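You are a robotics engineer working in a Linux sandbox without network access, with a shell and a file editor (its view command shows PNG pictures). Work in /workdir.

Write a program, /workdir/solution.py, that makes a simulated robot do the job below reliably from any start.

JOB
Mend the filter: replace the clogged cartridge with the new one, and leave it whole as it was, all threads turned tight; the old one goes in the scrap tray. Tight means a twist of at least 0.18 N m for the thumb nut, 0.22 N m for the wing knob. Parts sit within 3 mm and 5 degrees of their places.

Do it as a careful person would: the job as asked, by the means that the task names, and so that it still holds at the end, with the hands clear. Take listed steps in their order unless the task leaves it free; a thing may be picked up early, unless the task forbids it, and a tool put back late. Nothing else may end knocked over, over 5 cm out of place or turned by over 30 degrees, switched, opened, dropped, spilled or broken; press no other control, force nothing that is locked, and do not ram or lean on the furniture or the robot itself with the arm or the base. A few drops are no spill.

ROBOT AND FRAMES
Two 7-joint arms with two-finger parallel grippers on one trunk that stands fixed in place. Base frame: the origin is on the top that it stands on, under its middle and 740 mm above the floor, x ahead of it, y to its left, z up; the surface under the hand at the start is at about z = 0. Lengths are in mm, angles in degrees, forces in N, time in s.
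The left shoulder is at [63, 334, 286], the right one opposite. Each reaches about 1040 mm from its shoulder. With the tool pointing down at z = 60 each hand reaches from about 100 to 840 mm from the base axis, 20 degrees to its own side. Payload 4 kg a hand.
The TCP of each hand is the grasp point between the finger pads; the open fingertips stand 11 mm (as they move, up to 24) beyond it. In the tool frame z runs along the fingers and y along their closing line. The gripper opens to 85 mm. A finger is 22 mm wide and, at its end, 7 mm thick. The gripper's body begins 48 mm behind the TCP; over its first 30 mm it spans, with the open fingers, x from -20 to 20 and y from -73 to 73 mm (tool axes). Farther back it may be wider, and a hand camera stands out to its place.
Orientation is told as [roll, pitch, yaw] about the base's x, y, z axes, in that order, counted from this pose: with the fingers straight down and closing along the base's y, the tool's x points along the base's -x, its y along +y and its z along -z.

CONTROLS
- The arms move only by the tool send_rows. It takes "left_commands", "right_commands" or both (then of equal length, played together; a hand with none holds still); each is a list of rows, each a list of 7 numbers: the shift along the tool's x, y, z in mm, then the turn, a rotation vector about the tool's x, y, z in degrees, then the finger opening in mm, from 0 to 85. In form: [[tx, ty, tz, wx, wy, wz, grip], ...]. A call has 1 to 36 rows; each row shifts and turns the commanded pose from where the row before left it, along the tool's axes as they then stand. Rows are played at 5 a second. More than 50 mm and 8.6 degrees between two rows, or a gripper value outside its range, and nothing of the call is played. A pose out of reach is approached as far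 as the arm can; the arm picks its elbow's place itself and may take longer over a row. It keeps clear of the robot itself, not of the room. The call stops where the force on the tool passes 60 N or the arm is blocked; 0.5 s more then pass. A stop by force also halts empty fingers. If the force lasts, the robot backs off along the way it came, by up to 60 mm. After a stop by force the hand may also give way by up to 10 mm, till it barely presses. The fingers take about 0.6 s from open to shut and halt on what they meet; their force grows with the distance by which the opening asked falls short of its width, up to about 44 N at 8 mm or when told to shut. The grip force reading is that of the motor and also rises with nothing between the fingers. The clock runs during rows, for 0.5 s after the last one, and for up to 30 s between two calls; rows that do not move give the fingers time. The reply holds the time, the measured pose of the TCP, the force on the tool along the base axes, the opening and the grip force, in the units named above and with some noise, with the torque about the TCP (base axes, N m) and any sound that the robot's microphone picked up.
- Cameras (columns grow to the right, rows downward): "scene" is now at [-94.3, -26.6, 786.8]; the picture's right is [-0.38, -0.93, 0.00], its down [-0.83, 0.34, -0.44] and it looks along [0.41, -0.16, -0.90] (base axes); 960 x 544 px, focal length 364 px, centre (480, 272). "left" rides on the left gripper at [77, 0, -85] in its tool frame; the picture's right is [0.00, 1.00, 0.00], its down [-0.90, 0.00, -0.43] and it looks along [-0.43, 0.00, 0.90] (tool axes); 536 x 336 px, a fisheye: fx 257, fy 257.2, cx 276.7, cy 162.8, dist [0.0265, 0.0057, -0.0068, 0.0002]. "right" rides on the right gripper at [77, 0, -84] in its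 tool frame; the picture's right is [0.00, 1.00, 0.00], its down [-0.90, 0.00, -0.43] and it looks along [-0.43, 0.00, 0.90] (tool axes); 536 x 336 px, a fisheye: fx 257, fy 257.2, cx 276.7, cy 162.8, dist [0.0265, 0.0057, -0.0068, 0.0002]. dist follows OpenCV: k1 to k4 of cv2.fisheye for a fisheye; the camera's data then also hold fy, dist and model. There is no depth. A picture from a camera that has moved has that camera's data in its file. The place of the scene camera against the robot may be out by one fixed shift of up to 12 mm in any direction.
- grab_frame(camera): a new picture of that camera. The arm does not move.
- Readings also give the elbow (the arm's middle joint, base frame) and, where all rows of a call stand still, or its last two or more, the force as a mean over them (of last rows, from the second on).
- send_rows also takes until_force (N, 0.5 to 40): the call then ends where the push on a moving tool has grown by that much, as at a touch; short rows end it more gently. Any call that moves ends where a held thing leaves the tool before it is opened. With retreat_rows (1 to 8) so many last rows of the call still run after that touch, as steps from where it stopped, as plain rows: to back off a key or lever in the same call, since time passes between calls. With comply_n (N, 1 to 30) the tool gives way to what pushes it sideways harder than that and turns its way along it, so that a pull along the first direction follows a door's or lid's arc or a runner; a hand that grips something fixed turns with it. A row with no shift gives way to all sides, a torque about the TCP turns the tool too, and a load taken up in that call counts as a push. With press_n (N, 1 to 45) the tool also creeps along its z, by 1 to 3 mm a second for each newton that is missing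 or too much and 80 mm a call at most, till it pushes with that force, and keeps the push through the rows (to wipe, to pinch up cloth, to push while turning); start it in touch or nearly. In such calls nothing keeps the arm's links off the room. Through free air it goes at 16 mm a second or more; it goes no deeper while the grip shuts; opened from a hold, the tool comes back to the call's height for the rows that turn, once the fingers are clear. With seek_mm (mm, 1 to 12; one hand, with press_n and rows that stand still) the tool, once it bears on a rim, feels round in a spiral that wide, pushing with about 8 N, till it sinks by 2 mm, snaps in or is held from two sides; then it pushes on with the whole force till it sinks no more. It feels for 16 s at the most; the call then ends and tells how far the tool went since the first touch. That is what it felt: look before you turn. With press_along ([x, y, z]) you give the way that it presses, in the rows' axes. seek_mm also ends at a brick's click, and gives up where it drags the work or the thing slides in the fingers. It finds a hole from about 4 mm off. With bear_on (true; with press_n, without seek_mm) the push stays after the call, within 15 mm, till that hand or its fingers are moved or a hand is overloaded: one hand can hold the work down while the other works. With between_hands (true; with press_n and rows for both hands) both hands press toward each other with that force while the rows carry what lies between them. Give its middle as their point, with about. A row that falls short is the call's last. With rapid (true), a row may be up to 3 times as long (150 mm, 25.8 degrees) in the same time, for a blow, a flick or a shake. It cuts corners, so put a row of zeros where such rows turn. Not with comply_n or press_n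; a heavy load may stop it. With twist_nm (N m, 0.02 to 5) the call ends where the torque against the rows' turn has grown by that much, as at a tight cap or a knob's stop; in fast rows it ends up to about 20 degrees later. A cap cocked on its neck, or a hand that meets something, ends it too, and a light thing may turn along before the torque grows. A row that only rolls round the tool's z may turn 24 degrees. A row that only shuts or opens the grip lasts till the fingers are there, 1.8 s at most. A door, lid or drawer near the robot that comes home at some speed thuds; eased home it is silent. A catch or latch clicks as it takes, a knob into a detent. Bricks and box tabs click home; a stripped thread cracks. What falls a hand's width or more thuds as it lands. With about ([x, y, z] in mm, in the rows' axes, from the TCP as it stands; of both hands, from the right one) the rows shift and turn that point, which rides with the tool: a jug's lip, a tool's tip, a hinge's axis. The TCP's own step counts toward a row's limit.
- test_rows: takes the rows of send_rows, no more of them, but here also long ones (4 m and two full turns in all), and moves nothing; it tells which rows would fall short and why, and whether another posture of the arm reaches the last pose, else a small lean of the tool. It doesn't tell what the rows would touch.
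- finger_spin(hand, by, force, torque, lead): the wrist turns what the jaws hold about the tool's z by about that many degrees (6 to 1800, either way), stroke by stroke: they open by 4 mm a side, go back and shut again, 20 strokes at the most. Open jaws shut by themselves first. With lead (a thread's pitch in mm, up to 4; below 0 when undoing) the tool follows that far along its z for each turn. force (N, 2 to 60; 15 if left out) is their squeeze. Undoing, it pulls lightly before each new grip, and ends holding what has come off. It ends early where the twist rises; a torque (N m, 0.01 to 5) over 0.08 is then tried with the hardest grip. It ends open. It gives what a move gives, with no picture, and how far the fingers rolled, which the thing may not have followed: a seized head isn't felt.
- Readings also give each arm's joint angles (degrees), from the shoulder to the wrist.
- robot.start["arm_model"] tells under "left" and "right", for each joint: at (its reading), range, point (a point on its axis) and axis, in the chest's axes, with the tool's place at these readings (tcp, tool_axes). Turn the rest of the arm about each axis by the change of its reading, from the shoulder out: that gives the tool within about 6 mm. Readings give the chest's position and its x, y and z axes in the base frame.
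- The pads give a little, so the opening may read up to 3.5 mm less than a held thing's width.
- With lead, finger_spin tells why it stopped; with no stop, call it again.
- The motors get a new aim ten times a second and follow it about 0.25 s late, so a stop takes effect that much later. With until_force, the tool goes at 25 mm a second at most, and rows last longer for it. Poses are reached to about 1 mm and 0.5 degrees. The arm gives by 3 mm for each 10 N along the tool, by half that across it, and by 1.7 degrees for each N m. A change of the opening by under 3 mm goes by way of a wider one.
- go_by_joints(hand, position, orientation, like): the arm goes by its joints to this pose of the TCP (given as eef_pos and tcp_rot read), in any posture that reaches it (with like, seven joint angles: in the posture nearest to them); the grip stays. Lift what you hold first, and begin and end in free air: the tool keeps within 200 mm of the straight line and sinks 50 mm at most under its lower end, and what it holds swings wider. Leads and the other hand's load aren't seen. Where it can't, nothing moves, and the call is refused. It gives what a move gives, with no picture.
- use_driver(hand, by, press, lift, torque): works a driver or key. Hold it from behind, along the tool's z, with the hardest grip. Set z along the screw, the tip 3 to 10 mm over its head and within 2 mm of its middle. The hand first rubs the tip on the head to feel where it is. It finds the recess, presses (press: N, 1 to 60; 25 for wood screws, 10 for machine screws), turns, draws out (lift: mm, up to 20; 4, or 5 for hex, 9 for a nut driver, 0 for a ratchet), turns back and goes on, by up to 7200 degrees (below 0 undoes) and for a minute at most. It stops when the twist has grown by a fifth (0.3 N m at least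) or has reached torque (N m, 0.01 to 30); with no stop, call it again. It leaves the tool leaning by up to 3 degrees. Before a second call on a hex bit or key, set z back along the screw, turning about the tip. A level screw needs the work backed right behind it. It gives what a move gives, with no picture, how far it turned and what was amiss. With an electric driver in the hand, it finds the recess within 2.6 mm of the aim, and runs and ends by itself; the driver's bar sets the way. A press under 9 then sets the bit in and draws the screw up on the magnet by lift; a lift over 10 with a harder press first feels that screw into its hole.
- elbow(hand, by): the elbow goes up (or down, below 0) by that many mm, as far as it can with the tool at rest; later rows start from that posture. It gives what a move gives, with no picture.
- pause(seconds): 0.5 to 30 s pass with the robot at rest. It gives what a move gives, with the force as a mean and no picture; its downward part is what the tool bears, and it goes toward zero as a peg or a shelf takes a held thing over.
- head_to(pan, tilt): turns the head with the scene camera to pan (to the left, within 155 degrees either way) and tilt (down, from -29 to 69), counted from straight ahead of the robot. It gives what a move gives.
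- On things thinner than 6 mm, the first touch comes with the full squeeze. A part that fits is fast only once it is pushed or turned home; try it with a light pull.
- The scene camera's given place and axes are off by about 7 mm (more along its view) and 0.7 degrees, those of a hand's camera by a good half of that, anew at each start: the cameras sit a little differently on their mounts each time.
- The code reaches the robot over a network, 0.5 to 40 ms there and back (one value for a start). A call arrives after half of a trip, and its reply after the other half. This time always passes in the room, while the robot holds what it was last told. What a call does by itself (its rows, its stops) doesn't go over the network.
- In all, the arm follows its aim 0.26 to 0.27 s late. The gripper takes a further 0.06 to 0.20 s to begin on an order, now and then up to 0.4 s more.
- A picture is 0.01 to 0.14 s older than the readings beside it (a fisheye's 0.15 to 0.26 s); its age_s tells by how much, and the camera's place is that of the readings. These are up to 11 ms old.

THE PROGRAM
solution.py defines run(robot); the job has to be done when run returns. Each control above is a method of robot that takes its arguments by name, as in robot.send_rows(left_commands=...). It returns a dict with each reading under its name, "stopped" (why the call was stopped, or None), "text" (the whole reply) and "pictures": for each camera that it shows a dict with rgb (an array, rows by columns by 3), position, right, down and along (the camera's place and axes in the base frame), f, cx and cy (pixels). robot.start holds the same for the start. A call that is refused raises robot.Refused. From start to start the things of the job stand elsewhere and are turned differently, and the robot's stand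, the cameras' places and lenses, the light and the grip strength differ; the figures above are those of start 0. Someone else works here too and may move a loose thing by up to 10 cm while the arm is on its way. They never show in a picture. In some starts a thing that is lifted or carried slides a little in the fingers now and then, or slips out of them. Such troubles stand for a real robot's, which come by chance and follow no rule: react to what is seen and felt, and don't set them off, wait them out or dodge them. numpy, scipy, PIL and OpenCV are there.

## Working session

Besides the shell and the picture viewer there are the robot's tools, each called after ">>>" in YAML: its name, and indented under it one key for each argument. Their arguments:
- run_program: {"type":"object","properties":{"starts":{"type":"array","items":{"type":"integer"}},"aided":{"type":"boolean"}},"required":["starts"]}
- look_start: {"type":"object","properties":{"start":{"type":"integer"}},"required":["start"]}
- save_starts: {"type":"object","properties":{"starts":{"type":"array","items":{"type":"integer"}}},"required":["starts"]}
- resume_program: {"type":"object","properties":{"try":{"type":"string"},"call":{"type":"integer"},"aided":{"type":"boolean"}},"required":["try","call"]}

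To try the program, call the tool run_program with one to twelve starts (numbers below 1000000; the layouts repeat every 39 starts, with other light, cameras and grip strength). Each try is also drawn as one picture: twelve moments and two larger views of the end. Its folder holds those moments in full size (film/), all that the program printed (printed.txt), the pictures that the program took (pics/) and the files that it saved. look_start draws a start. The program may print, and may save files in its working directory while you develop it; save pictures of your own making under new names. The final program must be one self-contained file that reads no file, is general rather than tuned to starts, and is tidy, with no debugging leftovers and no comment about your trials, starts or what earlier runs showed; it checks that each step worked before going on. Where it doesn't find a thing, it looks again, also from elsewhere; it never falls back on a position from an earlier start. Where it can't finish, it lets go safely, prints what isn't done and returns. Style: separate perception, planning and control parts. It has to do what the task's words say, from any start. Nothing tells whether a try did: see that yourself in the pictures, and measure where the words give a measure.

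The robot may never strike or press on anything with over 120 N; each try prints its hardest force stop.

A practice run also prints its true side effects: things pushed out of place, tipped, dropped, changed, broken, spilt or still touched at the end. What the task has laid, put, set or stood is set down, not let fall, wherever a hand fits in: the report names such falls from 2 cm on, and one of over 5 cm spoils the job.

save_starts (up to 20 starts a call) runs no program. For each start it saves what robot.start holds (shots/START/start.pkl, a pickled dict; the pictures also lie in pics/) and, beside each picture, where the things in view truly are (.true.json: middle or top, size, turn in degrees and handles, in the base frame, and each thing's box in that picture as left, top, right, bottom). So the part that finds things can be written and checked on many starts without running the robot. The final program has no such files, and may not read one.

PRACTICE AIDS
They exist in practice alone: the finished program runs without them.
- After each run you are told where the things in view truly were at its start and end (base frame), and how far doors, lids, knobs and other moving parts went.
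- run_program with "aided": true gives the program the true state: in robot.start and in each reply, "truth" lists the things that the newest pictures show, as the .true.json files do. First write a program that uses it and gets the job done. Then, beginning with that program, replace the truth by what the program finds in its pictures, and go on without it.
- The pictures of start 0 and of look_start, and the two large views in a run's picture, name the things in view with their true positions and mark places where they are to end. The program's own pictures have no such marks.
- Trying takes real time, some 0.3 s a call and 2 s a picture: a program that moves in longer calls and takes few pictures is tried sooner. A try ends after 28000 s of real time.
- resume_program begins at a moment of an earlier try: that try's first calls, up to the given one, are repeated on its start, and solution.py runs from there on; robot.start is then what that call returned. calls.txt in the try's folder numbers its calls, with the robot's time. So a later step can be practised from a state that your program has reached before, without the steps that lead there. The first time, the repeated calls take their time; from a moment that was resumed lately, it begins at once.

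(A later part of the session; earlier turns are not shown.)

```bash
cd /workdir; cat src/b_see.py
```

```text
# ======================================================================================
# Perception
# ======================================================================================

class View:
    """A picture with its camera. `mount` is the camera's error: shift and turn in its own axes."""

    def __init__(self, picture, mount=np.zeros(6)):
        self.picture = picture
        self.rgb = np.asarray(picture["rgb"], np.float32)
        self.size = self.rgb.shape[1], self.rgb.shape[0]
        self.focal = np.array([picture["f"], picture.get("fy", picture["f"])], float)
        self.centre = np.array([picture["cx"], picture["cy"]], float)
        self.fisheye = np.array(picture["dist"], float) if picture.get("model") == "fisheye" else None
        self.remount(mount)

    def remount(self, mount):
        axes = np.array([self.picture[key] for key in ("right", "down", "along")], float)
        self.position = np.array(self.picture["position"], float) + mount[:3] @ axes
        self.axes = Rotation.from_rotvec(np.radians(mount[3:])).as_matrix() @ axes

    def _bend(self, angle):
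        return angle * np.polyval(np.r_[self.fisheye[::-1], 1.0], angle ** 2)

    def project(self, points):
        local = (np.asarray(points, float) - self.position) @ self.axes.T
        if self.fisheye is None:
            scale = 1 / np.maximum(local[..., 2], 1.0)
        else:
            aside = np.hypot(local[..., 0], local[..., 1]) + 1e-9
            scale = self._bend(np.minimum(np.arctan2(aside, local[..., 2]), 1.6)) / aside
        return local[..., :2] * scale[..., None] * self.focal + self.centre

    def rays(self, pixels):
        flat = (np.asarray(pixels, float) - self.centre) / self.focal
        bent = np.linalg.norm(flat, axis=-1, keepdims=True) + 1e-9
        angle = np.arctan(bent) if self.fisheye is None else bent
        for _ in range(0 if self.fisheye is None else 6):
            angle = angle * bent / self._bend(angle)
        return np.concatenate([flat / bent * np.sin(angle), np.cos(angle)], -1) @ self.axes

    def on_level(self, pixels, z):
        rays = self.rays(pixels)
        return self.position + rays * (z - self.position[2]) / np.minimum(rays[..., 2:], -1e-3)

    def sample(self, image, pixels, outside=0.0):
        grid = np.asarray(pixels, np.float32)
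        return cv2.remap(image, grid[..., 0], grid[..., 1], cv2.INTER_LINEAR, borderValue=(outside,) * 3)

    def pixel_grid(self, step):
        columns, rows = (np.arange(0, length, step) + (step - 1) / 2 for length in self.size)
        return np.stack(np.meshgrid(columns, rows), -1)

    def behind(self, balls):
        """Mask of the pixels that look at one of the balls."""
        offsets = balls[:, :3] - self.position
        distances = np.linalg.norm(offsets, axis=1)
        limits = np.sqrt(np.clip(distances ** 2 - balls[:, 3] ** 2, 0, None))
        coarse = (self.rays(self.pixel_grid(4)) @ offsets.T > limits).any(-1)
        return cv2.resize(coarse.astype(np.uint8), self.size, interpolation=cv2.INTER_NEAREST) > 0

    def beyond_lens(self):
        """Mask of the black corners of a fisheye's picture."""
        return np.linalg.norm(self.pixel_grid(1) - self.centre, axis=-1) > 1.1 * self.focal[0]

    def covered(self, solids, place, margin=0):
        """Mask of the pixels that show the solids."""
        mask = np.zeros(self.size[::-1], np.uint8)
        for solid in solids:
            pixels = np.clip(self.project(place.put(solid)), -4000, 4000)
            cv2.fillConvexPoly(mask, cv2.convexHull(np.round(pixels * 8).astype(np.int32)), 1, shift=3)
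        return (cv2.dilate(mask, np.ones((2 * margin + 1,) * 2, np.uint8)) if margin else mask) > 0

    def contour(self, solids, place, spacing=2.0):
        """Points of the solids' joint outline, in their own frame, and its outward normals."""
        flats = [self.project(place.put(solid)).astype(np.float32) for solid in solids]
        hulls = [cv2.convexHull(flat, returnPoints=False)[:, 0] for flat in flats]
        points, normals = [], []
        for index, (solid, flat, hull) in enumerate(zip(solids, flats, hulls)):
            loop = np.r_[hull, hull[0]]
            steps = np.diff(flat[loop], axis=0)
            lengths = np.r_[0, np.cumsum(np.linalg.norm(steps, axis=1))]
            at = np.linspace(0, lengths[-1], int(np.clip(lengths[-1] / spacing, 12, 400)), endpoint=False)
            own = np.stack([np.interp(at, lengths, column) for column in solid[loop].T], 1)
            along = steps[np.minimum(np.searchsorted(lengths, at, "right") - 1, len(steps) - 1)]
            outward = along[:, ::-1] * [1, -1] / (np.linalg.norm(along, axis=1, keepdims=True) + 1e-9)
            beyond = self.project(place.put(own)) + 1.5 * outward
            others = [flats[other][hulls[other]] for other in range(len(solids)) if other != index]
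            bare = [all(cv2.pointPolygonTest(other, tuple(pixel), False) < 0 for other in others) for pixel in beyond]
            points.append(own[bare])
            normals.append(outward[bare])
        return np.vstack(points), np.vstack(normals)


class Colours:
    """How much each pixel looks like one of the job's colours, from 0 to 1, in the table's light."""

    def __init__(self, view, hidden):
        rgb = cv2.GaussianBlur(view.rgb, (0, 0), 0.6)
        ground = view.on_level(view.pixel_grid(4), 0.0)
        near = (ground[..., 0] > 0) & (ground[..., 0] < 900) & (np.abs(ground[..., 1]) < 380) & ~hidden[::4, ::4]
        samples = rgb[::4, ::4][near if near.sum() > 300 else ~hidden[::4, ::4]]
        weakest = samples.min(1)
        white = np.median(samples[weakest >= np.percentile(weakest, 60)], axis=0)
        self.balanced = rgb / white
        self.light = self.balanced.mean(2)
        red, green, blue = np.moveaxis(self.balanced, 2, 0)
        self.redness = (red - green) / (red + green + 0.06)
        self.yellowness = (green - blue) / (green + blue + 0.06)

    @staticmethod
    def _ramp(value, low, high):
        return np.clip((value - low) / (high - low), 0, 1).astype(np.float32)

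    def __getitem__(self, colour):
        ramp, redness, yellowness = self._ramp, self.redness, self.yellowness
        if colour == "red":
            return ramp(redness, 0.2, 0.4) * ramp(redness - yellowness, 0.0, 0.2)
        if colour == "yellow":
            return ramp(yellowness, 0.2, 0.4) * ramp(redness, 0.35, 0.25)
        if colour == "brass":
            return ramp(yellowness, 0.1, 0.3) * ramp(redness, 0.35, 0.25)
        if colour == "black":
            return ramp(self.light, 0.55, 0.35) * ramp(np.maximum(redness, yellowness), 0.4, 0.25)
        if colour == "slate":
            return ramp(self.light, 0.7, 0.55) * ramp(np.maximum(redness, yellowness), 0.1, 0.03)
        return ramp(self.light, 0.4, 0.6) * ramp(np.maximum(abs(redness), abs(yellowness)), 0.09, 0.05)


def blobs(evidence, least=6):
    """The area and middle of each patch in an evidence image, the largest first."""
    _, _, stats, middles = cv2.connectedComponentsWithStats((evidence > 0.5).astype(np.uint8))
    patches = [(area, middle) for area, middle in zip(stats[1:, cv2.CC_STAT_AREA], middles[1:]) if area >= least]
    return sorted(patches, key=lambda patch: -patch[0])


class Outline:
    """The outline of some solids in a picture, matched to the edges of their colour."""

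    def __init__(self, picture, solids, colour, hidden, placer):
        self.view, self.rgb = picture.view, picture.colours.balanced
        self.solids, self.placer = solids, placer
        self.evidence, self.hidden = picture.colours[colour], hidden.astype(np.float32)

    def match(self, values, reach):
        """Seeks, along each normal, the step from the colour to something else."""
        points, normals = self.view.contour(self.solids, self.placer(values))
        pixels = self.view.project(self.placer(values).put(points))
        offsets = np.arange(-reach - 2, reach + 2.1, 0.5)
        lines = pixels[:, None] + offsets[:, None] * normals[:, None]
        rgb, inside = self.view.sample(self.rgb, lines), self.view.sample(self.evidence, lines)
        covered = self.view.sample(self.hidden, lines, 1.0) > 0
        step = np.linalg.norm(rgb[:, 6:-2] - rgb[:, 2:-6], axis=2)
        fits = inside[:, :-8] * (1 - 0.7 * inside[:, 8:]) * ~(covered[:, :-8] | covered[:, 8:])
        rows, best = np.arange(len(pixels)), (np.sqrt(step) * fits).argmax(1)
        near = np.clip(best[:, None] + np.arange(-4, 5), 0, step.shape[1] - 1)
        peak = step[rows[:, None], near]
        weights = np.clip(peak - 0.5 * peak.max(1, keepdims=True), 1e-9, None)
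        targets = pixels + (offsets[4:-4][near] * weights).sum(1)[:, None] / weights.sum(1)[:, None] * normals
        self.in_view = ~covered[:, len(offsets) // 2 - 4:len(offsets) // 2 + 5].any(1)
        found = (fits[rows, best] > 0.35) & (step[rows, best] > 0.05) & self.in_view
        self.points, self.normals, self.targets = points[found], normals[found], targets[found]

    def gaps(self, values):
        return ((self.view.project(self.placer(values).put(self.points)) - self.targets) * self.normals).sum(1)

    def quality(self, values):
        """The share of the outline in view that lies on an edge; less where little is in view."""
        on_edge = np.count_nonzero(np.abs(self.gaps(values)) < 1.5)
        return on_edge / max(np.count_nonzero(self.in_view), 0.4 * len(self.in_view))


def fit(outlines, guess, leeway, reaches, with_mount=False):
    """The values, within about `leeway` of the guess, that put the outlines on their edges.
    With `with_mount`, the last six of them are the camera's error."""
    values = guess = np.array(guess, float)

    def misses(trial):
        for outline in outlines if with_mount else []:
            outline.view.remount(trial[-6:])
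        return np.concatenate([outline.gaps(trial) for outline in outlines] + [(trial - guess) / leeway])

    for reach in reaches:
        for outline in outlines:
            outline.match(values, reach)
        values = least_squares(misses, values, loss="soft_l1", f_scale=0.5, max_nfev=15).x
        misses(values)
    return values


def calibrate(pictures, guess):
    """The filter's place, the knob's yaw and the hand camera's error, from views of the whole filter."""
    def plate(values):
        return Place.upright(values, 0.0, values[2])

    def knob(values):
        return Place.upright(values, KNOB.seat, values[3])

    outlines = []
    for picture in pictures:
        above_plate = picture.hidden | picture.view.covered([*FILTER_SOLIDS[1:], cylinder(46, 0, 110)], guess, 4)
        outlines.append(Outline(picture, [box(*PLATE[:2], 0, PLATE[2])], "slate", above_plate, plate))
    leeway = np.array([30, 30, 30, 90, 4, 4, 4, 0.6, 0.6, 0.6])
    values = fit(outlines, [*guess.xy, guess.yaw, 0, *np.zeros(6)], leeway, (12, 8, 4), with_mount=True)
    values[3] = max(np.arange(0, 180, 5.0), key=lambda yaw: sum(
        picture.colours["red"][picture.view.covered(KNOB.solids, Place.upright(values, KNOB.seat, yaw))].mean()
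        for picture in pictures))
    outlines += [Outline(picture, KNOB.solids, "red", picture.hidden, knob) for picture in pictures]
    values = fit(outlines, values, leeway, (6, 3, 2), with_mount=True)
    quality = np.mean([outline.quality(values) for outline in outlines])
    return plate(values), values[3], values[-6:], quality


def finger_solids(gap):
    """The fingers of a hand with this opening, in the tool's frame."""
    tip = 11 + 13 * np.sqrt(max(0.0, 1 - (gap / 85) ** 2))
    solids = []
    for side in (-1, 1):
        pad = box(11.5, 4, tip - 40, tip) + [0, side * (gap / 2 + 4), 0]
        link = np.vstack([rectangle(14, 10, tip - 24) + [0, side * (gap / 2 + 14), 0],
                          rectangle(20, 24, -50) + [0, side * (gap / 4 + 32), 0]])
        solids += [pad, link]
    return solids + [box(20, 73, -80, -48)]


class Picture:
    """A view, its colours, and the mask of what the robot itself hides in it."""

    def __init__(self, view, hidden):
        self.view, self.hidden, self.colours = view, hidden, Colours(view, hidden)

    def find_filter(self):
        """The whole filter: a red knob at its height over a slate plate with two brass barbs."""
        view, (half_x, half_y, top) = self.view, PLATE
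        plate = np.array([[x, y, top] for x in np.linspace(6 - half_x, half_x - 6, 14)
                          for y in np.linspace(6 - half_y, half_y - 6, 12) if np.hypot(x, y) > 55 and abs(y) > 12])
        barbs = np.array([[side * x, 0, 18] for side in (-1, 1) for x in (62, 72, 82, 90)], float)
        around = np.array([point for point in rectangle(half_x + 10, half_y + 10, 0, 10) if abs(point[1]) > 16])
        probes = [(plate, self.colours["slate"], 0.4), (barbs, self.colours["brass"], 0.3),
                  (around, self.colours["table"], 0.3)]
        shifts = np.stack(np.meshgrid(*[np.arange(-12, 13, 4.0)] * 2, [0.0]), -1).reshape(-1, 1, 3)
        best, found = 0.55, None
        for _, middle in blobs(self.colours["red"])[:15]:
            foot = view.on_level(middle, KNOB.seat + 0.7 * KNOB.height) * [1, 1, 0]
            for yaw in np.arange(0, 180, 5.0) if np.linalg.norm(foot) < REACH else []:
                scores = sum(weight * view.sample(colour, view.project(points @ turn("z", yaw).T + foot + shifts)).mean(1)
                             for points, colour, weight in probes)
                if scores.max() > best:
                    best, found = scores.max(), Place.upright(foot + shifts[scores.argmax(), 0], yaw=yaw)
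        return found

    def find(self, part, others, near=None, within=REACH, level=0.0):
        """The part where it stands on the table, and how well it fits; `others` are masked."""
        view, hidden = self.view, self.hidden.copy()
        for solids, place in others:
            hidden |= view.covered(solids, place, 2)
        evidence = self.colours[part.colour] * ~hidden
        filled = np.maximum(evidence, ndimage.binary_fill_holes(evidence > 0.5))
        middle_z = level + np.vstack(part.solids)[:, 2].mean()
        yaws = [0.0] if part.is_round else np.arange(0, 180, 15.0)
        best = None, 0.0
        for area, middle in blobs(filled, 20)[:25]:
            xy = view.on_level(middle, middle_z)[:2]
            if np.linalg.norm(xy - (0 if near is None else near)) > within:
                continue
            masks = [view.covered(part.solids, Place.upright(xy, level, yaw)) & ~hidden for yaw in yaws]
            index = int(np.argmax([(2 * filled[mask] - 1).sum() for mask in masks]))
            if not 0.4 < area / max(masks[index].sum(), 1) < 2.5:
                continue
            reach = float(np.clip(np.sqrt(area) / 5, 3, 14))
            outline = Outline(self, part.solids, part.colour, hidden, lambda v: Place.upright(v, level, v[2]))
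            values = fit([outline], [*xy, yaws[index]], 100.0, (reach, reach, 3, 2))
            place = outline.placer(values)
            mask = view.covered(part.solids, place) & ~hidden
            score = outline.quality(values) * filled[mask].sum() / max(mask.sum(), 1)
            if score > best[1]:
                best = place, score
        return best


class TableMap:
    """Where the table is bare, and where something unknown stands on it or the table ends."""

    CELL, CORNER, SHAPE = 5.0, np.array([-250.0, -800.0]), (290, 320)

    def __init__(self, picture, things, seed):
        view, light = picture.view, picture.colours.light
        known = ndimage.binary_dilation(picture.hidden, iterations=6)
        for solids, place in things:
            known |= view.covered(solids, place, 6)
        slope = ndimage.gaussian_gradient_magnitude(np.log(light + 0.05), 1.0)
        marked = ((slope > 0.035) | (picture.colours["table"] < 0.5)) & ~known
        cells = np.stack([*np.indices(self.SHAPE), np.zeros(self.SHAPE)], -1) * self.CELL + [*self.CORNER, 0]
        pixels = view.project(cells)
        seen = view.sample((~picture.hidden).astype(np.float32), pixels) > 0.99
        marked = view.sample(marked.astype(np.float32), pixels) > 0.3
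        labels, _ = ndimage.label(ndimage.binary_dilation(marked))
        marked &= np.bincount(labels.ravel())[labels] > 60
        labels, _ = ndimage.label(self._distance(marked) > 45)
        around = labels[np.linalg.norm(cells[..., :2] - seed, axis=-1) < 150]
        table = self._distance(labels == np.bincount(around[around > 0], minlength=2).argmax()) <= 45
        self.bare = self._distance(~(table & seen))
        self.open = self._distance(~table & seen) - self._distance(table | ~seen)

    def _distance(self, mask):
        return ndimage.distance_transform_edt(~mask) * self.CELL

    def _at(self, field, xy):
        index = np.clip(np.round((np.asarray(xy) - self.CORNER) / self.CELL).astype(int), 0, np.array(self.SHAPE) - 1)
        return field[index[..., 0], index[..., 1]]

    def bare_radius(self, xy):
        """How far round the points the table was seen to be bare."""
        return self._at(self.bare, xy)

    def open_radius(self, xy):
        """How far the points are from anything unknown; below zero within it."""
        return self._at(self.open, xy)
```

```bash
cd /workdir; cat src/c_plan.py
```

```text
# ======================================================================================
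# Planning
# ======================================================================================

class World:
    """What is known of the things. A part is fitted in the filter, loose on the table, or neither."""

    UNKNOWN_TOP = 275.0

    def __init__(self):
        self.filter = None
        self.table = None
        self.fitted = {OLD, NUT, BOWL, KNOB}
        self.loose = {}

    def seat_of(self, part):
        return Place.upright(self.filter.xy, part.seat, self.filter.yaw)

    def things(self, without=None):
        """The solids and place of everything that is known."""
        things = [(FILTER_SOLIDS, self.filter)] + [([part.body], self.seat_of(part)) for part in self.fitted]
        return things + [([part.body], place) for part, place in self.loose.items() if part is not without]

    def blocks(self, without=()):
        """Upright blocks with round corners: (place, half sides, corner radius, top)."""
        blocks = [(self.filter, PLATE[:2], 0, 10), (self.filter, (97, 9), 0, 26)]
        if "filter" not in without:
            blocks += [(self.filter, (0, 0), 50, 36), (self.filter, (0, 0), 4, ROD_TOP)]
            blocks += [(self.filter, (0, 0), part.radius, part.seat + part.height) for part in self.fitted]
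        for part, place in self.loose.items():
            if part is TRAY and part not in without:
                blocks.append((place, (75, 65), 0, part.height))
            elif part not in without:
                body = place.put(part.body)
                middle = body.mean(0)
                radius = np.linalg.norm((body - middle)[:, :2], axis=1).max()
                blocks.append((Place.upright(middle), (0, 0), radius, body[:, 2].max()))
        return blocks

    def distance(self, points, without=()):
        """From the points to the nearest thing on the table; below zero within one."""
        distance = np.full(points.shape[:-1], 1000.0)
        if self.filter is None:
            return distance
        gaps = [(self.table.open_radius(points[..., :2]), points[..., 2] - self.UNKNOWN_TOP)] if self.table else []
        for place, halves, radius, top in self.blocks(without):
            beyond = np.abs((points - place.origin) @ place.axes)[..., :2] - halves
            aside = np.linalg.norm(np.maximum(beyond, 0), axis=-1) + np.minimum(beyond.max(-1), 0) - radius
            gaps.append((aside, points[..., 2] - top))
        for aside, above in gaps:
            outside = np.hypot(np.maximum(aside, 0), np.maximum(above, 0))
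            distance = np.minimum(distance, outside + np.minimum(np.maximum(aside, above), 0))
        return distance


TRAY_LEANS = (OLD.lean, OLD.lean + 10, OLD.lean + 20)   # leaning farther reaches farther


def densify(routes, step, angle):
    """Poses along routes (..., waypoints, 5), at most `step` mm and `angle` degrees apart."""
    poses = []
    for start, end in zip(np.moveaxis(routes, -2, 0), np.moveaxis(routes, -2, 0)[1:]):
        change = end - start
        count = max(np.linalg.norm(change[..., :3], axis=-1).max() / step,
                    np.linalg.norm(change[..., 3:], axis=-1).max() / angle)
        poses += [start + share * change for share in np.linspace(0, 1, int(np.ceil(count - 1e-6)) + 1)[1:]]
    return np.stack(poses or [routes[..., -1, :]], -2)


class Planner:
    """Chooses among routes for one arm by following each with the arm's model."""

    UNFIT = 1500.0      # a route that costs more would hit something or leave the arm's reach
    STROKE = 180.0

    def __init__(self, kinematics, world, robot_balls):
        self.kinematics, self.world, self.robot_balls = kinematics, world, robot_balls

    def costs(self, joints, routes, without=()):
        """For each route: nearness to joint limits and obstacles, elbow swing, and turning time."""
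        kinematics, count = self.kinematics, len(routes)
        joints = np.tile(joints, (count, 1))
        spare, clear, miss, swing = np.full(count, 99.0), np.full(count, 99.0), np.zeros(count), np.zeros(count)
        for poses in densify(routes, 45, 20).transpose(1, 0, 2):
            joints = kinematics.follow(kinematics.follow(joints, poses), poses)
            tcp, balls = kinematics.balls(joints)
            room = np.minimum(joints - kinematics.limits[:, 0], kinematics.limits[:, 1] - joints)
            bent_wrist = joints[:, 5] * np.sign(kinematics.zero[5]) + 5
            spare = np.minimum.reduce([spare, bent_wrist, (room * [1, 1, 1, 3, 1, 1.5, 1]).min(1)])
            miss = np.maximum(miss, np.linalg.norm(tcp - poses[:, :3], axis=1))
            clear = np.minimum(clear, self._clearance(balls, without))
            swing = np.maximum(swing, np.abs(kinematics.elbow_swing(joints)))
        turning = np.abs(np.diff(routes[..., 3:], axis=1)).sum((1, 2))
        return (4 * np.maximum(20 - spare, 0) ** 2 + 0.5 * np.maximum(35 - clear, 0) ** 2
                + 60 * np.maximum(-clear, 0) + 200 * np.maximum(miss - 3, 0)
                + 0.01 * np.maximum(swing - 100, 0) ** 2 + 0.1 * turning
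                + joints ** 2 @ [0.001, 0, 0.001, 0, 0.005, 0, 0.003])

    def joints_after(self, joints, route):
        joints = joints[None]
        for pose in densify(route, 20, 8):
            joints = self.kinematics.follow(self.kinematics.follow(joints, pose[None]), pose[None])
        return joints[0]

    def _clearance(self, balls, without):
        centres, radii, hand = balls[..., :3], balls[..., 3], len(Kinematics.HAND)
        gaps = [self.world.distance(centres, without) - radii, centres[:, 4:, 2] - radii[:, 4:] + 15]
        for own, others in ((balls, self.robot_balls), (balls[:, :hand], self.kinematics.base_balls())):
            between = np.linalg.norm(own[..., None, :3] - others[:, :3], axis=-1) - own[..., 3:] - others[:, 3]
            gaps.append(between.min(-1) - 10)
        return np.concatenate(gaps, 1).min(1)

    def route(self, joints, here, goal, hover, travel, leans=(0,), yaws=None, without=()):
        """The best way up to `travel`, across, and down to `hover` over the goal, and its cost.
        The hand must also be able to go on down to the goal."""
        yaws = here[3] + np.arange(-330, 331, 15.0) if yaws is None else np.asarray(yaws)
        raised = np.array([*here[:2], max(here[2], travel), *here[3:]])
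        ends = [np.array([*goal[:2], max(hover, travel), yaw, lean]) for lean in leans for yaw in yaws]
        routes = np.array([[here, raised, (raised + end) / 2 * [1, 1, 1, 1, kept], end,
                            [*goal[:2], hover, *end[3:]], [*goal, *end[3:]]]
                           for end in ends for kept in ((1, 0) if here[4] + max(leans) > 5 else (1,))])
        costs = self.costs(joints, routes, without) + 8 * np.abs(routes[:, -1, 4] - leans[0])
        return routes[costs.argmin(), :-1], costs.min()

    def stroke_end(self, joints, here, way):
        """The yaw at which half-turn strokes one way (+1 undoes) had best end."""
        ends = here[3] + way * np.arange(0, 1.2 * self.STROKE, 15.0)
        routes = np.array([[here] + [[*here[:3], end - way * back, 0] for back in (0, self.STROKE, self.STROKE / 2)]
                           for end in ends])
        return ends[self.costs(joints, routes, ("filter",)).argmin()]

    def parking_spots(self, part):
        """Bare spots near the filter where the arm can work on the part from above, the best first."""
        world = self.world
        spots = np.vstack([world.filter.xy + radius * heading(np.arange(0, 360, 10.0))
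                           for radius in np.arange(130, 460, 20)])
        low, high = (np.c_[spots, np.full(len(spots), z)] for z in (0.0, 85.0))
        fixed = np.vstack([self.robot_balls, self.kinematics.base_balls()])
        fixed = fixed[fixed[:, 2] < 350]
        from_robot = (np.linalg.norm(spots[:, None] - fixed[:, :2], axis=-1) - fixed[:, 3]).min(1)
        reach = np.linalg.norm(spots - self.kinematics.shoulder[:2], axis=1)
        shortfalls = [part.radius + 55 - world.distance(low), part.radius + 70 - world.distance(high),
                      130 - from_robot, 130 - world.table.open_radius(spots), 330 - reach, reach - 640,
                      100 - spots[:, 0], 3 * (part.radius + 25 - world.table.bare_radius(spots))]
        costs = np.linalg.norm(spots - world.filter.xy, axis=1) + 4 * np.maximum(shortfalls, 0).sum(0)
        return spots[np.argsort(costs)]

    def parking(self, joints, here, part, travel):
        """The best of the parking spots that the arm gets to with ease."""
        tried = []
        for spot in self.parking_spots(part):
            if all(np.linalg.norm(spot - other) > 60 for _, other in tried):
                tried.append((self.route(joints, here, [*spot, part.grip], part.grip + 20, travel)[1], spot))
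                if tried[-1][0] < 150 or len(tried) == 6:
                    break
        return min(tried, key=lambda pair: pair[0])[1]

    def job_cost(self, joints, here):
        """How hard it is for this arm to reach the filter, the tray and the new cartridge."""
        axis = self.world.filter.xy
        route, total = self.route(joints, here, [*axis, NUT.seat + NUT.grip], 200, 300, without=("filter",))
        joints, here = self.joints_after(joints, route), route[-1]
        total *= 4
        total += self.route(joints, here, [*axis, OLD.seat + OLD.grip], 190, 190, (OLD.lean,), without=("filter",))[1]
        for part, place in self.world.loose.items():
            leans = TRAY_LEANS if part is TRAY else (part.lean,)
            total += self.route(joints, here, [*place.xy, NEW.grip], 120, 190, leans, without=(part,))[1]
        return total
```

```bash
cd /workdir; cat src/d_control.py
```

```text
# ======================================================================================
# Control
# ======================================================================================

class Lost(Trouble):
    """The held part is no longer between the fingers."""


class Link:
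    """The robot, and the newest of each of its readings."""

    def __init__(self, robot):
        self.robot, self.reading = robot, dict(robot.start)

    def call(self, control, **arguments):
        reply = getattr(self.robot, control)(**arguments)
        self.reading.update(reply)
        return reply


class Hand:
    """Moves one arm and its fingers."""

    STEP, TURN, ROLL, ROWS = 40.0, 7.5, 22.5, 36

    def __init__(self, link, side):
        self.link, self.side = link, side
        self.kinematics = Kinematics(link.reading, side)
        self.opening = 85.0
        self.holding = None
        self.hang = 0.0     # how far the held part's foot is under the TCP

    def _read(self, name):
        return np.array(self.link.reading[f"{self.side}_{name}"], float)

    position = property(lambda self: self._read("eef_pos"))
    force = property(lambda self: self._read("contact_force"))
    joints = property(lambda self: self._read("joint angles"))
    gap = property(lambda self: float(self._read("finger_gap")))
    axes = property(lambda self: turn("xyz", self._read("tcp_rot")) @ tool_axes(0, 0))

    @property
    def pose(self):
        axes = self.axes
        return np.r_[self.position, bearing(axes[:, 1]) - 90, np.degrees(np.arctan2(axes[2, 0], -axes[2, 2]))]

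    def balls(self):
        return np.vstack([self.kinematics.balls(self.joints[None])[1][0], self.kinematics.base_balls()])

    def still(self, count=1):
        return [[0.0] * 6 + [self.opening]] * count

    def rows_through(self, poses):
        position, axes, rows = self.position, self.axes, []
        for pose in poses:
            aim = tool_axes(pose[3], pose[4])
            spin = Rotation.from_matrix(axes.T @ aim).as_rotvec(degrees=True)
            rows.append([*map(float, (pose[:3] - position) @ axes), *map(float, spin), self.opening])
            position, axes = pose[:3], aim
        return rows

    def roll_rows(self, yaw_by, rise=0.0, rate=ROLL):
        count = int(np.ceil(abs(yaw_by) / rate - 0.02))
        return [[0.0, 0.0, float(-rise / count), 0.0, 0.0, float(-yaw_by / count), self.opening] for _ in range(count)]

    def grip_rows(self, opening):
        self.opening = float(opening)
        return self.still()

    def send(self, rows, **limits):
        """Plays the rows; tells whether something stopped them."""
        stopped = self.link.call("send_rows", **{f"{self.side}_commands": rows}, **limits)["stopped"]
        if self.holding and ("left the tool" in (stopped or "") or self.gap < self.holding.width - 8):
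            part, self.holding = self.holding, None
            raise Lost(f"the {part.name} slipped from the fingers")
        return bool(stopped)

    def path(self, waypoints, step, angle=TURN):
        """Poses from here through the waypoints."""
        here = self.pose
        here[3] = waypoints[0][3] + wrap(here[3] - waypoints[0][3])
        return densify(np.array([here, *waypoints]), step, angle)

    def follow(self, waypoints, step=STEP):
        """Goes through free air, and slows down at the end."""
        poses = self.path(waypoints, step)
        if len(poses) > 1:
            poses = np.vstack([poses[:-1], poses[-1] + np.outer([0.4, 0.12, 0], poses[-2] - poses[-1])])
        for first in range(0, len(poses), self.ROWS):
            if self.send(self.rows_through(poses[first:first + self.ROWS])):
                raise Trouble(f"the {self.side} arm was stopped on its way")
        if np.linalg.norm(self.position - poses[-1, :3]) > 12:
            raise Trouble(f"the {self.side} arm fell short of its aim")

    def settle(self, pose, within=0.5):
        """Takes up what the last move left over."""
        for _ in range(3):
            if np.linalg.norm(self.position - pose[:3]) < within and np.abs(wrap(self.pose - pose)[3:]).max() < 0.6:
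                return
            self.send(self.rows_through(self.path([pose], 10)) + self.still())

    def feel(self, pose, force):
        """Goes slowly to the pose; tells whether it met something on the way."""
        poses = self.path([pose], 4)
        return any(self.send(self.rows_through(poses[first:first + self.ROWS]), until_force=force)
                   for first in range(0, len(poses), self.ROWS))

    def seek_down(self, width):
        """Feels round for the hole under the held part, and pushes it in."""
        self.send(self.still(4), press_n=8, seek_mm=width, press_along=[float(value) for value in -self.axes[2]])

    def grip(self, opening):
        self.holding = None
        self.send(self.grip_rows(opening))

    def raise_elbow(self):
        if abs(self.kinematics.elbow_swing(self.joints[None])[0]) > 80 and abs(self.joints[6]) < 130:
            self.link.call("elbow", hand=self.side, by=400)


class Eyes:
    """Takes pictures, with the cameras' errors taken out and the robot masked."""

    def __init__(self, link, hands):
        self.link, self.hands = link, hands
        self.mount = np.zeros(6)
        self.scene_shift = np.zeros(3)

    def _grab(self, camera):
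        return self.link.call("grab_frame", camera=camera)["pictures"][camera]

    def scene(self):
        view = View(self._grab("scene"))
        view.position += self.scene_shift
        balls = np.vstack([stand_balls(), *(hand.balls() for hand in self.hands)])
        return Picture(view, view.behind(balls + [0, 0, 0, 8]))

    def from_hand(self, hand):
        view = View(self._grab(hand.side), self.mount)
        others = [other.balls() for other in self.hands if other is not hand]
        hidden = view.behind(np.vstack([stand_balls(), hand.kinematics.base_balls(), *others]))
        hidden |= view.covered(finger_solids(hand.gap), Place(hand.position, hand.axes), 2)
        return Picture(view, hidden | view.beyond_lens())


def raised(pose, z):
    return np.r_[pose[:2], z, pose[3:]]


class Job:
    """Takes the filter apart, swaps the cartridge and builds it up again."""

    REST = (380.0, 320.0, 450.0)
    TRAVEL = 190.0
    ATTEMPTS = 6

    def __init__(self, robot):
        self.link = Link(robot)
        self.hands = [Hand(self.link, side) for side in ("left", "right")]
        self.eyes = Eyes(self.link, self.hands)
        self.world = World()
        self.hand = self.planner = None
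        self.knob_yaw = 0.0

    def steps(self):
        return [("find the filter", self.survey),
                ("take off the wing knob", lambda: self.remove(KNOB, self.park)),
                ("take off the bowl", lambda: self.remove(BOWL, self.park)),
                ("take off the thumb nut", lambda: self.remove(NUT, self.park)),
                ("put the clogged cartridge in the scrap tray", lambda: self.remove(OLD, self.scrap)),
                ("fit the new cartridge", lambda: self.deliver(NEW, self.put_on)),
                ("turn the thumb nut tight", lambda: self.deliver(NUT, self.put_on)),
                ("fit the bowl", lambda: self.deliver(BOWL, self.put_on)),
                ("turn the wing knob tight", lambda: self.deliver(KNOB, self.put_on)),
                ("draw back", self.draw_back)]

    # ---- getting about ----

    def planner_for(self, hand):
        others = [other.balls() for other in self.hands if other is not hand]
        return Planner(hand.kinematics, self.world, np.vstack([stand_balls(), *others]))

    def travel_height(self):
        return max(self.TRAVEL, ROD_TOP + 20 + self.hand.hang) if self.hand.holding else self.TRAVEL

    def go_over(self, goal, hover, **choices):
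        """Brings the hand to `hover` over the goal, and gives that pose."""
        hand = self.hand
        hand.raise_elbow()
        route, cost = self.planner.route(hand.joints, hand.pose, goal, hover, self.travel_height(), **choices)
        print(f"  route to {np.round(goal)} yaw {wrap(route[-1, 3]):.0f} lean {route[-1, 4]:.0f} cost {cost:.0f}")
        if cost > 4 * Planner.UNFIT:
            raise Trouble("there is no safe way for the arm")
        hand.follow(route)
        return route[-1]

    def rise(self, z, step=Hand.STEP):
        if self.hand.position[2] < z:
            self.hand.follow([raised(self.hand.pose, z)], step)

    def rest_both(self):
        paths = []
        for hand in self.hands:
            goal = np.array(self.REST) * [1, np.sign(hand.kinematics.shoulder[1]), 1]
            planner = Planner(hand.kinematics, self.world, stand_balls())
            paths.append(hand.path(planner.route(hand.joints, hand.pose, goal, goal[2], 340)[0], Hand.STEP))
        for first in range(0, max(map(len, paths)), Hand.ROWS):
            indices = np.arange(first, min(first + Hand.ROWS, max(map(len, paths))))
            rows = {f"{hand.side}_commands": hand.rows_through(path[np.minimum(indices, len(path) - 1)])
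                    for hand, path in zip(self.hands, paths)}
            if self.link.call("send_rows", **rows)["stopped"]:
                raise Trouble("the arms were stopped on their way up")

    def draw_back(self):
        hand = self.hand
        self.rise(self.TRAVEL + 40)
        goal = np.array(self.REST) * [1, np.sign(hand.kinematics.shoulder[1]), 1]
        hand.follow(self.planner.route(hand.joints, hand.pose, goal, goal[2], 340)[0])

    # ---- finding things ----

    def survey(self):
        world = self.world
        self.rest_both()
        for pan in (0, 45, -45, 90, -90):
            self.link.call("head_to", pan=pan, tilt=60)
            scene = self.eyes.scene()
            world.filter = scene.find_filter()
            if world.filter:
                break
        else:
            raise Trouble("the filter is nowhere in sight")
        self.map_table(scene)
        self.hand = min(self.hands, key=lambda hand: self.planner_for(hand).job_cost(hand.joints, hand.pose))
        self.planner = self.planner_for(self.hand)
        seen_at = world.filter.origin
        self.calibrate()
        self.eyes.scene_shift = world.filter.origin - seen_at
        scene.view.position += self.eyes.scene_shift
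        self.map_table(scene)

    def map_table(self, scene):
        world = self.world
        world.loose = {}
        for part in (TRAY, NEW):
            place, score = scene.find(part, world.things(), world.filter.xy, 520)
            print(f"  scene: {part.name} {place and place.xy.round()} {score:.2f}")
            if score > 0.5:
                world.loose[part] = place
        world.table = TableMap(scene, world.things(), world.filter.xy)

    def calibrate(self):
        """Looks at the filter from several sides, which gives its axis and the hand camera's error."""
        hand, world = self.hand, self.world
        pose = self.go_over([*world.filter.xy, 200], 270, without=("filter",))
        hand.settle(pose, 1.5)
        pictures = [self.eyes.from_hand(hand)]
        world.filter = pictures[0].find_filter() or world.filter
        hand.follow([[*world.filter.xy, 195, pose[3], 0]])
        end = self.planner.stroke_end(hand.joints, hand.pose, 1)
        for yaw_by in (end - hand.pose[3], -180, 90):
            hand.send(hand.roll_rows(yaw_by) + hand.still(2))
            pictures.append(self.eyes.from_hand(hand))
        hand.settle(self.go_over([*world.filter.xy, 190], 190, leans=(OLD.lean,), without=("filter",)), 1.5)
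        pictures.append(self.eyes.from_hand(hand))
        world.filter, self.knob_yaw, self.eyes.mount, quality = calibrate(pictures, world.filter)
        print(f"  filter {world.filter.xy.round(2)} knob {self.knob_yaw:.1f} mount {self.eyes.mount.round(2)} {quality:.2f}")
        if quality < 0.4:
            raise Trouble("the filter could not be made out from close by")

    def look(self, part, near=None, within=150.0):
        """Looks for a loose part with the hand's camera, and notes its place."""
        picture = self.eyes.from_hand(self.hand)
        if self.hand.holding:
            picture.hidden |= picture.view.covered([self.hand.holding.body], self.held_place(), 4)
        place, score = picture.find(part, self.world.things(part), near, within)
        print(f"  hand: {part.name} {place and place.xy.round(1)} {place and round(place.yaw)} {score:.2f}")
        if score < 0.55:
            return None
        self.world.loose[part] = place
        return place

    def held_place(self):
        pose = self.hand.pose
        return Place.upright(pose, pose[2] - self.hand.hang, pose[3])

    def search(self, part):
        """Looks over the table for a part that is not where it was thought to be."""
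        world = self.world
        centre = world.loose[part].xy if part in world.loose else world.filter.xy
        for spot in [centre, *(centre + 130 * heading(np.arange(0, 360, 90.0)))]:
            self.hand.settle(self.go_over([*spot, 260], 260, leans=(20, 35, 50)), 2)
            if self.look(part, centre, 500):
                return
        raise Trouble(f"the {part.name} is nowhere in sight")

    # ---- handling parts ----

    def grip_yaws(self, part, yaw):
        """The yaws at which the hand can take the part; None where any will do."""
        if part.is_round:
            return None
        period = 90.0 if part is TRAY else 180.0
        here = self.hand.pose[3]
        return here + wrap(yaw - here, period) + np.arange(-360, 361, period)

    def grasp(self, part, pose, foot):
        """Goes down round the part and shuts the fingers; tells whether they hold it."""
        hand = self.hand
        if hand.feel(pose, 10):
            return False
        hand.settle(pose)
        hand.grip(0)
        if abs(hand.gap - part.width) > 4:
            hand.grip(part.opening)
            return False
        hand.holding, hand.hang = part, hand.position[2] - foot
        return True

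    def fetch(self, part):
        """Picks a loose part up from the table."""
        hand, world = self.hand, self.world
        for _ in range(self.ATTEMPTS):
            if part not in world.loose:
                self.search(part)
            thought = world.loose[part]
            hand.opening = max(part.opening, 66.0)
            pose = self.go_over([*thought.xy, part.grip], max(125, part.grip + 60), leans=(part.lean,),
                                yaws=self.grip_yaws(part, thought.yaw), without=(part,))
            hand.settle(pose, 2)
            place = self.look(part, thought.xy)
            if place is None:
                self.search(part)
            elif np.linalg.norm(place.xy - thought.xy) < 25 and self.take(part, place):
                del world.loose[part]
                self.rise(part.grip + 40, 15)
                self.eyes.from_hand(hand)
                return
        raise Trouble(f"the {part.name} could not be picked up")

    def take(self, part, place):
        """From over a loose part: goes nearer, looks once more, and grasps it."""
        hand, top = self.hand, self.hand.position[2]

        def aim(place, z):
            yaw = hand.pose[3]
            return np.array([*place.xy, z, yaw if part.is_round else yaw + wrap(place.yaw - yaw, 180), part.lean])

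        near = aim(place, part.height + 28)
        hand.follow([raised(near, top), near])
        hand.settle(near, 1.0)
        place = self.look(part, place.xy, 12)
        if place:
            hand.opening = part.opening
            hand.settle(aim(place, near[2]))
            if self.grasp(part, aim(place, part.grip), 0.0):
                return True
        self.rise(top)
        return False

    def set_down(self, pose, level):
        """Lowers the held part till it bears on the level, and lets go."""
        hand, part = self.hand, self.hand.holding
        above = raised(pose, level + hand.hang + 16)
        hand.follow([above], 25)
        hand.settle(above, 1.5)
        self.eyes.from_hand(hand)
        hand.feel(raised(pose, level + hand.hang - 8), 4)
        hand.grip(min(part.opening, part.width + 12))
        self.rise(level + part.height + 45, 25)

    def park(self, part):
        hand = self.hand
        spot = self.planner.parking(hand.joints, hand.pose, part, self.travel_height())
        pose = self.go_over([*spot, part.grip], hand.hang + 50, leans=(part.lean,))
        self.set_down(pose, 0.0)
        self.world.loose[part] = Place.upright(spot, 0.0, pose[3])
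        self.look(part, spot, 60)

    def scrap(self, part):
        world = self.world
        for _ in range(self.ATTEMPTS):
            if TRAY not in world.loose:
                self.search(TRAY)
            thought = world.loose[TRAY]
            pose = self.go_over([*thought.xy, TRAY_FLOOR + part.grip], 150, leans=TRAY_LEANS,
                                yaws=self.grip_yaws(TRAY, thought.yaw), without=(TRAY,))
            self.hand.settle(pose, 2)
            place = self.look(TRAY, thought.xy)
            if place is None:
                self.search(TRAY)
            elif np.linalg.norm(place.xy - thought.xy) < 25:
                pose = np.r_[place.xy, pose[2], pose[3] + wrap(place.yaw - pose[3], 90), pose[4]]
                self.hand.follow([pose])
                self.set_down(pose, TRAY_FLOOR)
                self.rise(150)
                self.eyes.from_hand(self.hand)
                return
        raise Trouble("the scrap tray could not be reached")

    def take_off(self, part):
        """Takes a part out of the filter and lifts it clear of the rod."""
        hand, world = self.hand, self.world
        hand.opening = part.opening
        pose = self.go_over([*world.filter.xy, part.seat + part.grip], 180, leans=(part.lean,),
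                            yaws=self.grip_yaws(part, self.knob_yaw), without=("filter",))
        hand.settle(pose, 1.0)
        self.eyes.from_hand(hand)
        near = raised(pose, part.seat + part.height + 26)
        hand.follow([near], 25)
        hand.settle(near)
        if not self.grasp(part, raised(pose, part.seat + part.grip), part.seat):
            raise Trouble(f"the {part.name} could not be gripped")
        self.eyes.from_hand(hand)
        if part.pitch:
            self.unscrew(part)
        world.fitted.remove(part)
        pose = np.r_[world.filter.xy, hand.pose[2:]]
        if hand.feel(raised(pose, pose[2] + 30), 15):
            raise Trouble(f"the {part.name} does not come off")
        hand.follow([raised(pose, ROD_TOP + 20 + hand.hang)], 12)
        self.eyes.from_hand(hand)

    def put_on(self, part):
        """Brings the held part over the rod and down to its place."""
        hand, world = self.hand, self.world
        pose = self.go_over([*world.filter.xy, part.seat + part.grip], ROD_TOP + 20 + hand.hang,
                            leans=(part.lean,), without=("filter",))
        hand.settle(pose, 1.0)
        self.eyes.from_hand(hand)
        rest = part.seat + part.travel + hand.hang
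        near = raised(pose, rest + {NEW: 16, BOWL: 36}.get(part, ROD_TOP + 5 - part.seat - part.travel))
        hand.follow([near], 15)
        hand.settle(near)
        self.eyes.from_hand(hand)
        hand.feel(raised(pose, rest - 5), 5)
        print(f"  {part.name} stops {hand.position[2] - rest:.1f} over its place")
        if hand.position[2] > rest + 2.5:
            hand.seek_down(6)
            print(f"  {part.name} stops {hand.position[2] - rest:.1f} over its place")
            if hand.position[2] > rest + 2.5:
                raise Trouble(f"the {part.name} does not go down")
        if part.pitch:
            self.screw_on(part)
        hand.grip(part.opening)
        world.fitted.add(part)
        self.rise(180, 25)
        self.eyes.from_hand(hand)

    def remove(self, part, put):
        self.take_off(part)
        self.deliver(part, put)

    def deliver(self, part, put):
        """Does `put` with the part, and picks it up first whenever it is not in the hand."""
        for _ in range(self.ATTEMPTS):
            try:
                if self.hand.holding is not part:
                    self.fetch(part)
                return put(part)
            except Lost as loss:
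                print(" ", loss)
                self.world.loose.pop(part, None)
                self.hand.grip(part.opening)
                self.rise(self.TRAVEL)
                self.eyes.from_hand(self.hand)
        raise Trouble(f"the {part.name} keeps slipping")

    # ---- threads ----

    def regrip_rows(self, part, z, end, way):
        """Rows that let go, centre on the rod, go back half a turn if need be, and grip again;
        and how far the stroke then has to go."""
        hand = self.hand
        hand.holding = None
        yaw = hand.pose[3]
        to_go = wrap(way * (end - yaw) - 90) + 90
        back = Planner.STROKE if to_go < 70 else 0.0
        rows = hand.grip_rows(part.opening) + hand.rows_through([np.array([*self.world.filter.xy, z, yaw, 0.0])])
        rows += hand.roll_rows(-way * back) + hand.still() + hand.grip_rows(0)
        return rows, to_go + back

    def check_grip(self, part):
        if abs(self.hand.gap - part.width) > 5:
            raise Trouble(f"the fingers do not hold the {part.name}")

    def unscrew(self, part):
        """Half turns with a light pull, till the part follows the pull."""
        hand = self.hand
        end = self.planner.stroke_end(hand.joints, hand.pose, 1)
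        hand.holding, rows, to_go, risen = None, [], max(end - hand.pose[3], 20.0), 0.0
        while risen < part.travel + 3 * part.pitch:
            lead = part.pitch * to_go / 360
            hand.send(rows + hand.roll_rows(to_go, lead + 2.2 * min(to_go / 180, 1)) + hand.still(3))
            self.check_grip(part)
            risen += lead
            print(f"  risen {risen:.2f} z {hand.position[2]:.1f} F {hand.force} gap {hand.gap}")
            if risen > 0.5 * part.travel and hand.force[2] > -3:
                low = hand.position[2]
                if not hand.feel(raised(hand.pose, low + 7), 7):
                    hand.holding, hand.hang = part, part.grip + min(risen - part.travel, 0.0)
                    return
            rows, to_go = self.regrip_rows(part, part.seat + part.grip + min(risen, part.travel), end, 1)
        raise Trouble(f"the {part.name} does not come off its thread")

    def screw_on(self, part):
        """Half turns down the thread till the twist rises, then slowly on to the full twist."""
        hand = self.hand
        end = self.planner.stroke_end(hand.joints, hand.pose, -1)
        hand.holding, to_go, sunk = None, max(hand.pose[3] - end, 20.0), 0.0
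        while sunk < part.travel + 4 * part.pitch:
            yaw = hand.pose[3]
            near_seat = sunk > part.travel - 0.8 * part.pitch
            rows = hand.roll_rows(-to_go, -part.pitch * to_go / 360 - 0.8, 12 if near_seat else Hand.ROLL)
            met = hand.send(rows, twist_nm=0.2)
            self.check_grip(part)
            sunk += part.pitch * (wrap(yaw - hand.pose[3] - 120) + 120) / 360
            print(f"  sunk {sunk:.2f} z {hand.position[2]:.1f} F {hand.force} gap {hand.gap} {met}")
            rows, to_go = self.regrip_rows(part, part.seat + part.grip + max(part.travel - sunk, 0.0), end, -1)
            hand.send(rows)
            if met and sunk > part.travel - 1.2 * part.pitch:
                yaw = hand.pose[3]
                tight = hand.send(hand.roll_rows(-min(to_go, 100), 0, 3), twist_nm=part.twist)
                print(f"  tight {tight} after {wrap(yaw - hand.pose[3]):.0f} gap {hand.gap}", hand._read("wrist_torque"))
                if tight:
                    return
                rows, to_go = self.regrip_rows(part, part.seat + part.grip, end, -1)
                hand.send(rows)
        raise Trouble(f"the {part.name} does not turn tight")


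def run(robot):
    job = Job(robot)
    steps = job.steps()
    for index, (name, step) in enumerate(steps):
        print(f"{name} ({job.link.reading['clock']:.0f} s)")
        try:
            step()
        except (Trouble, robot.Refused) as trouble:
            print(f"Stopped: {trouble}. Not done: {'; '.join(name for name, _ in steps[index:])}.")
            return
```

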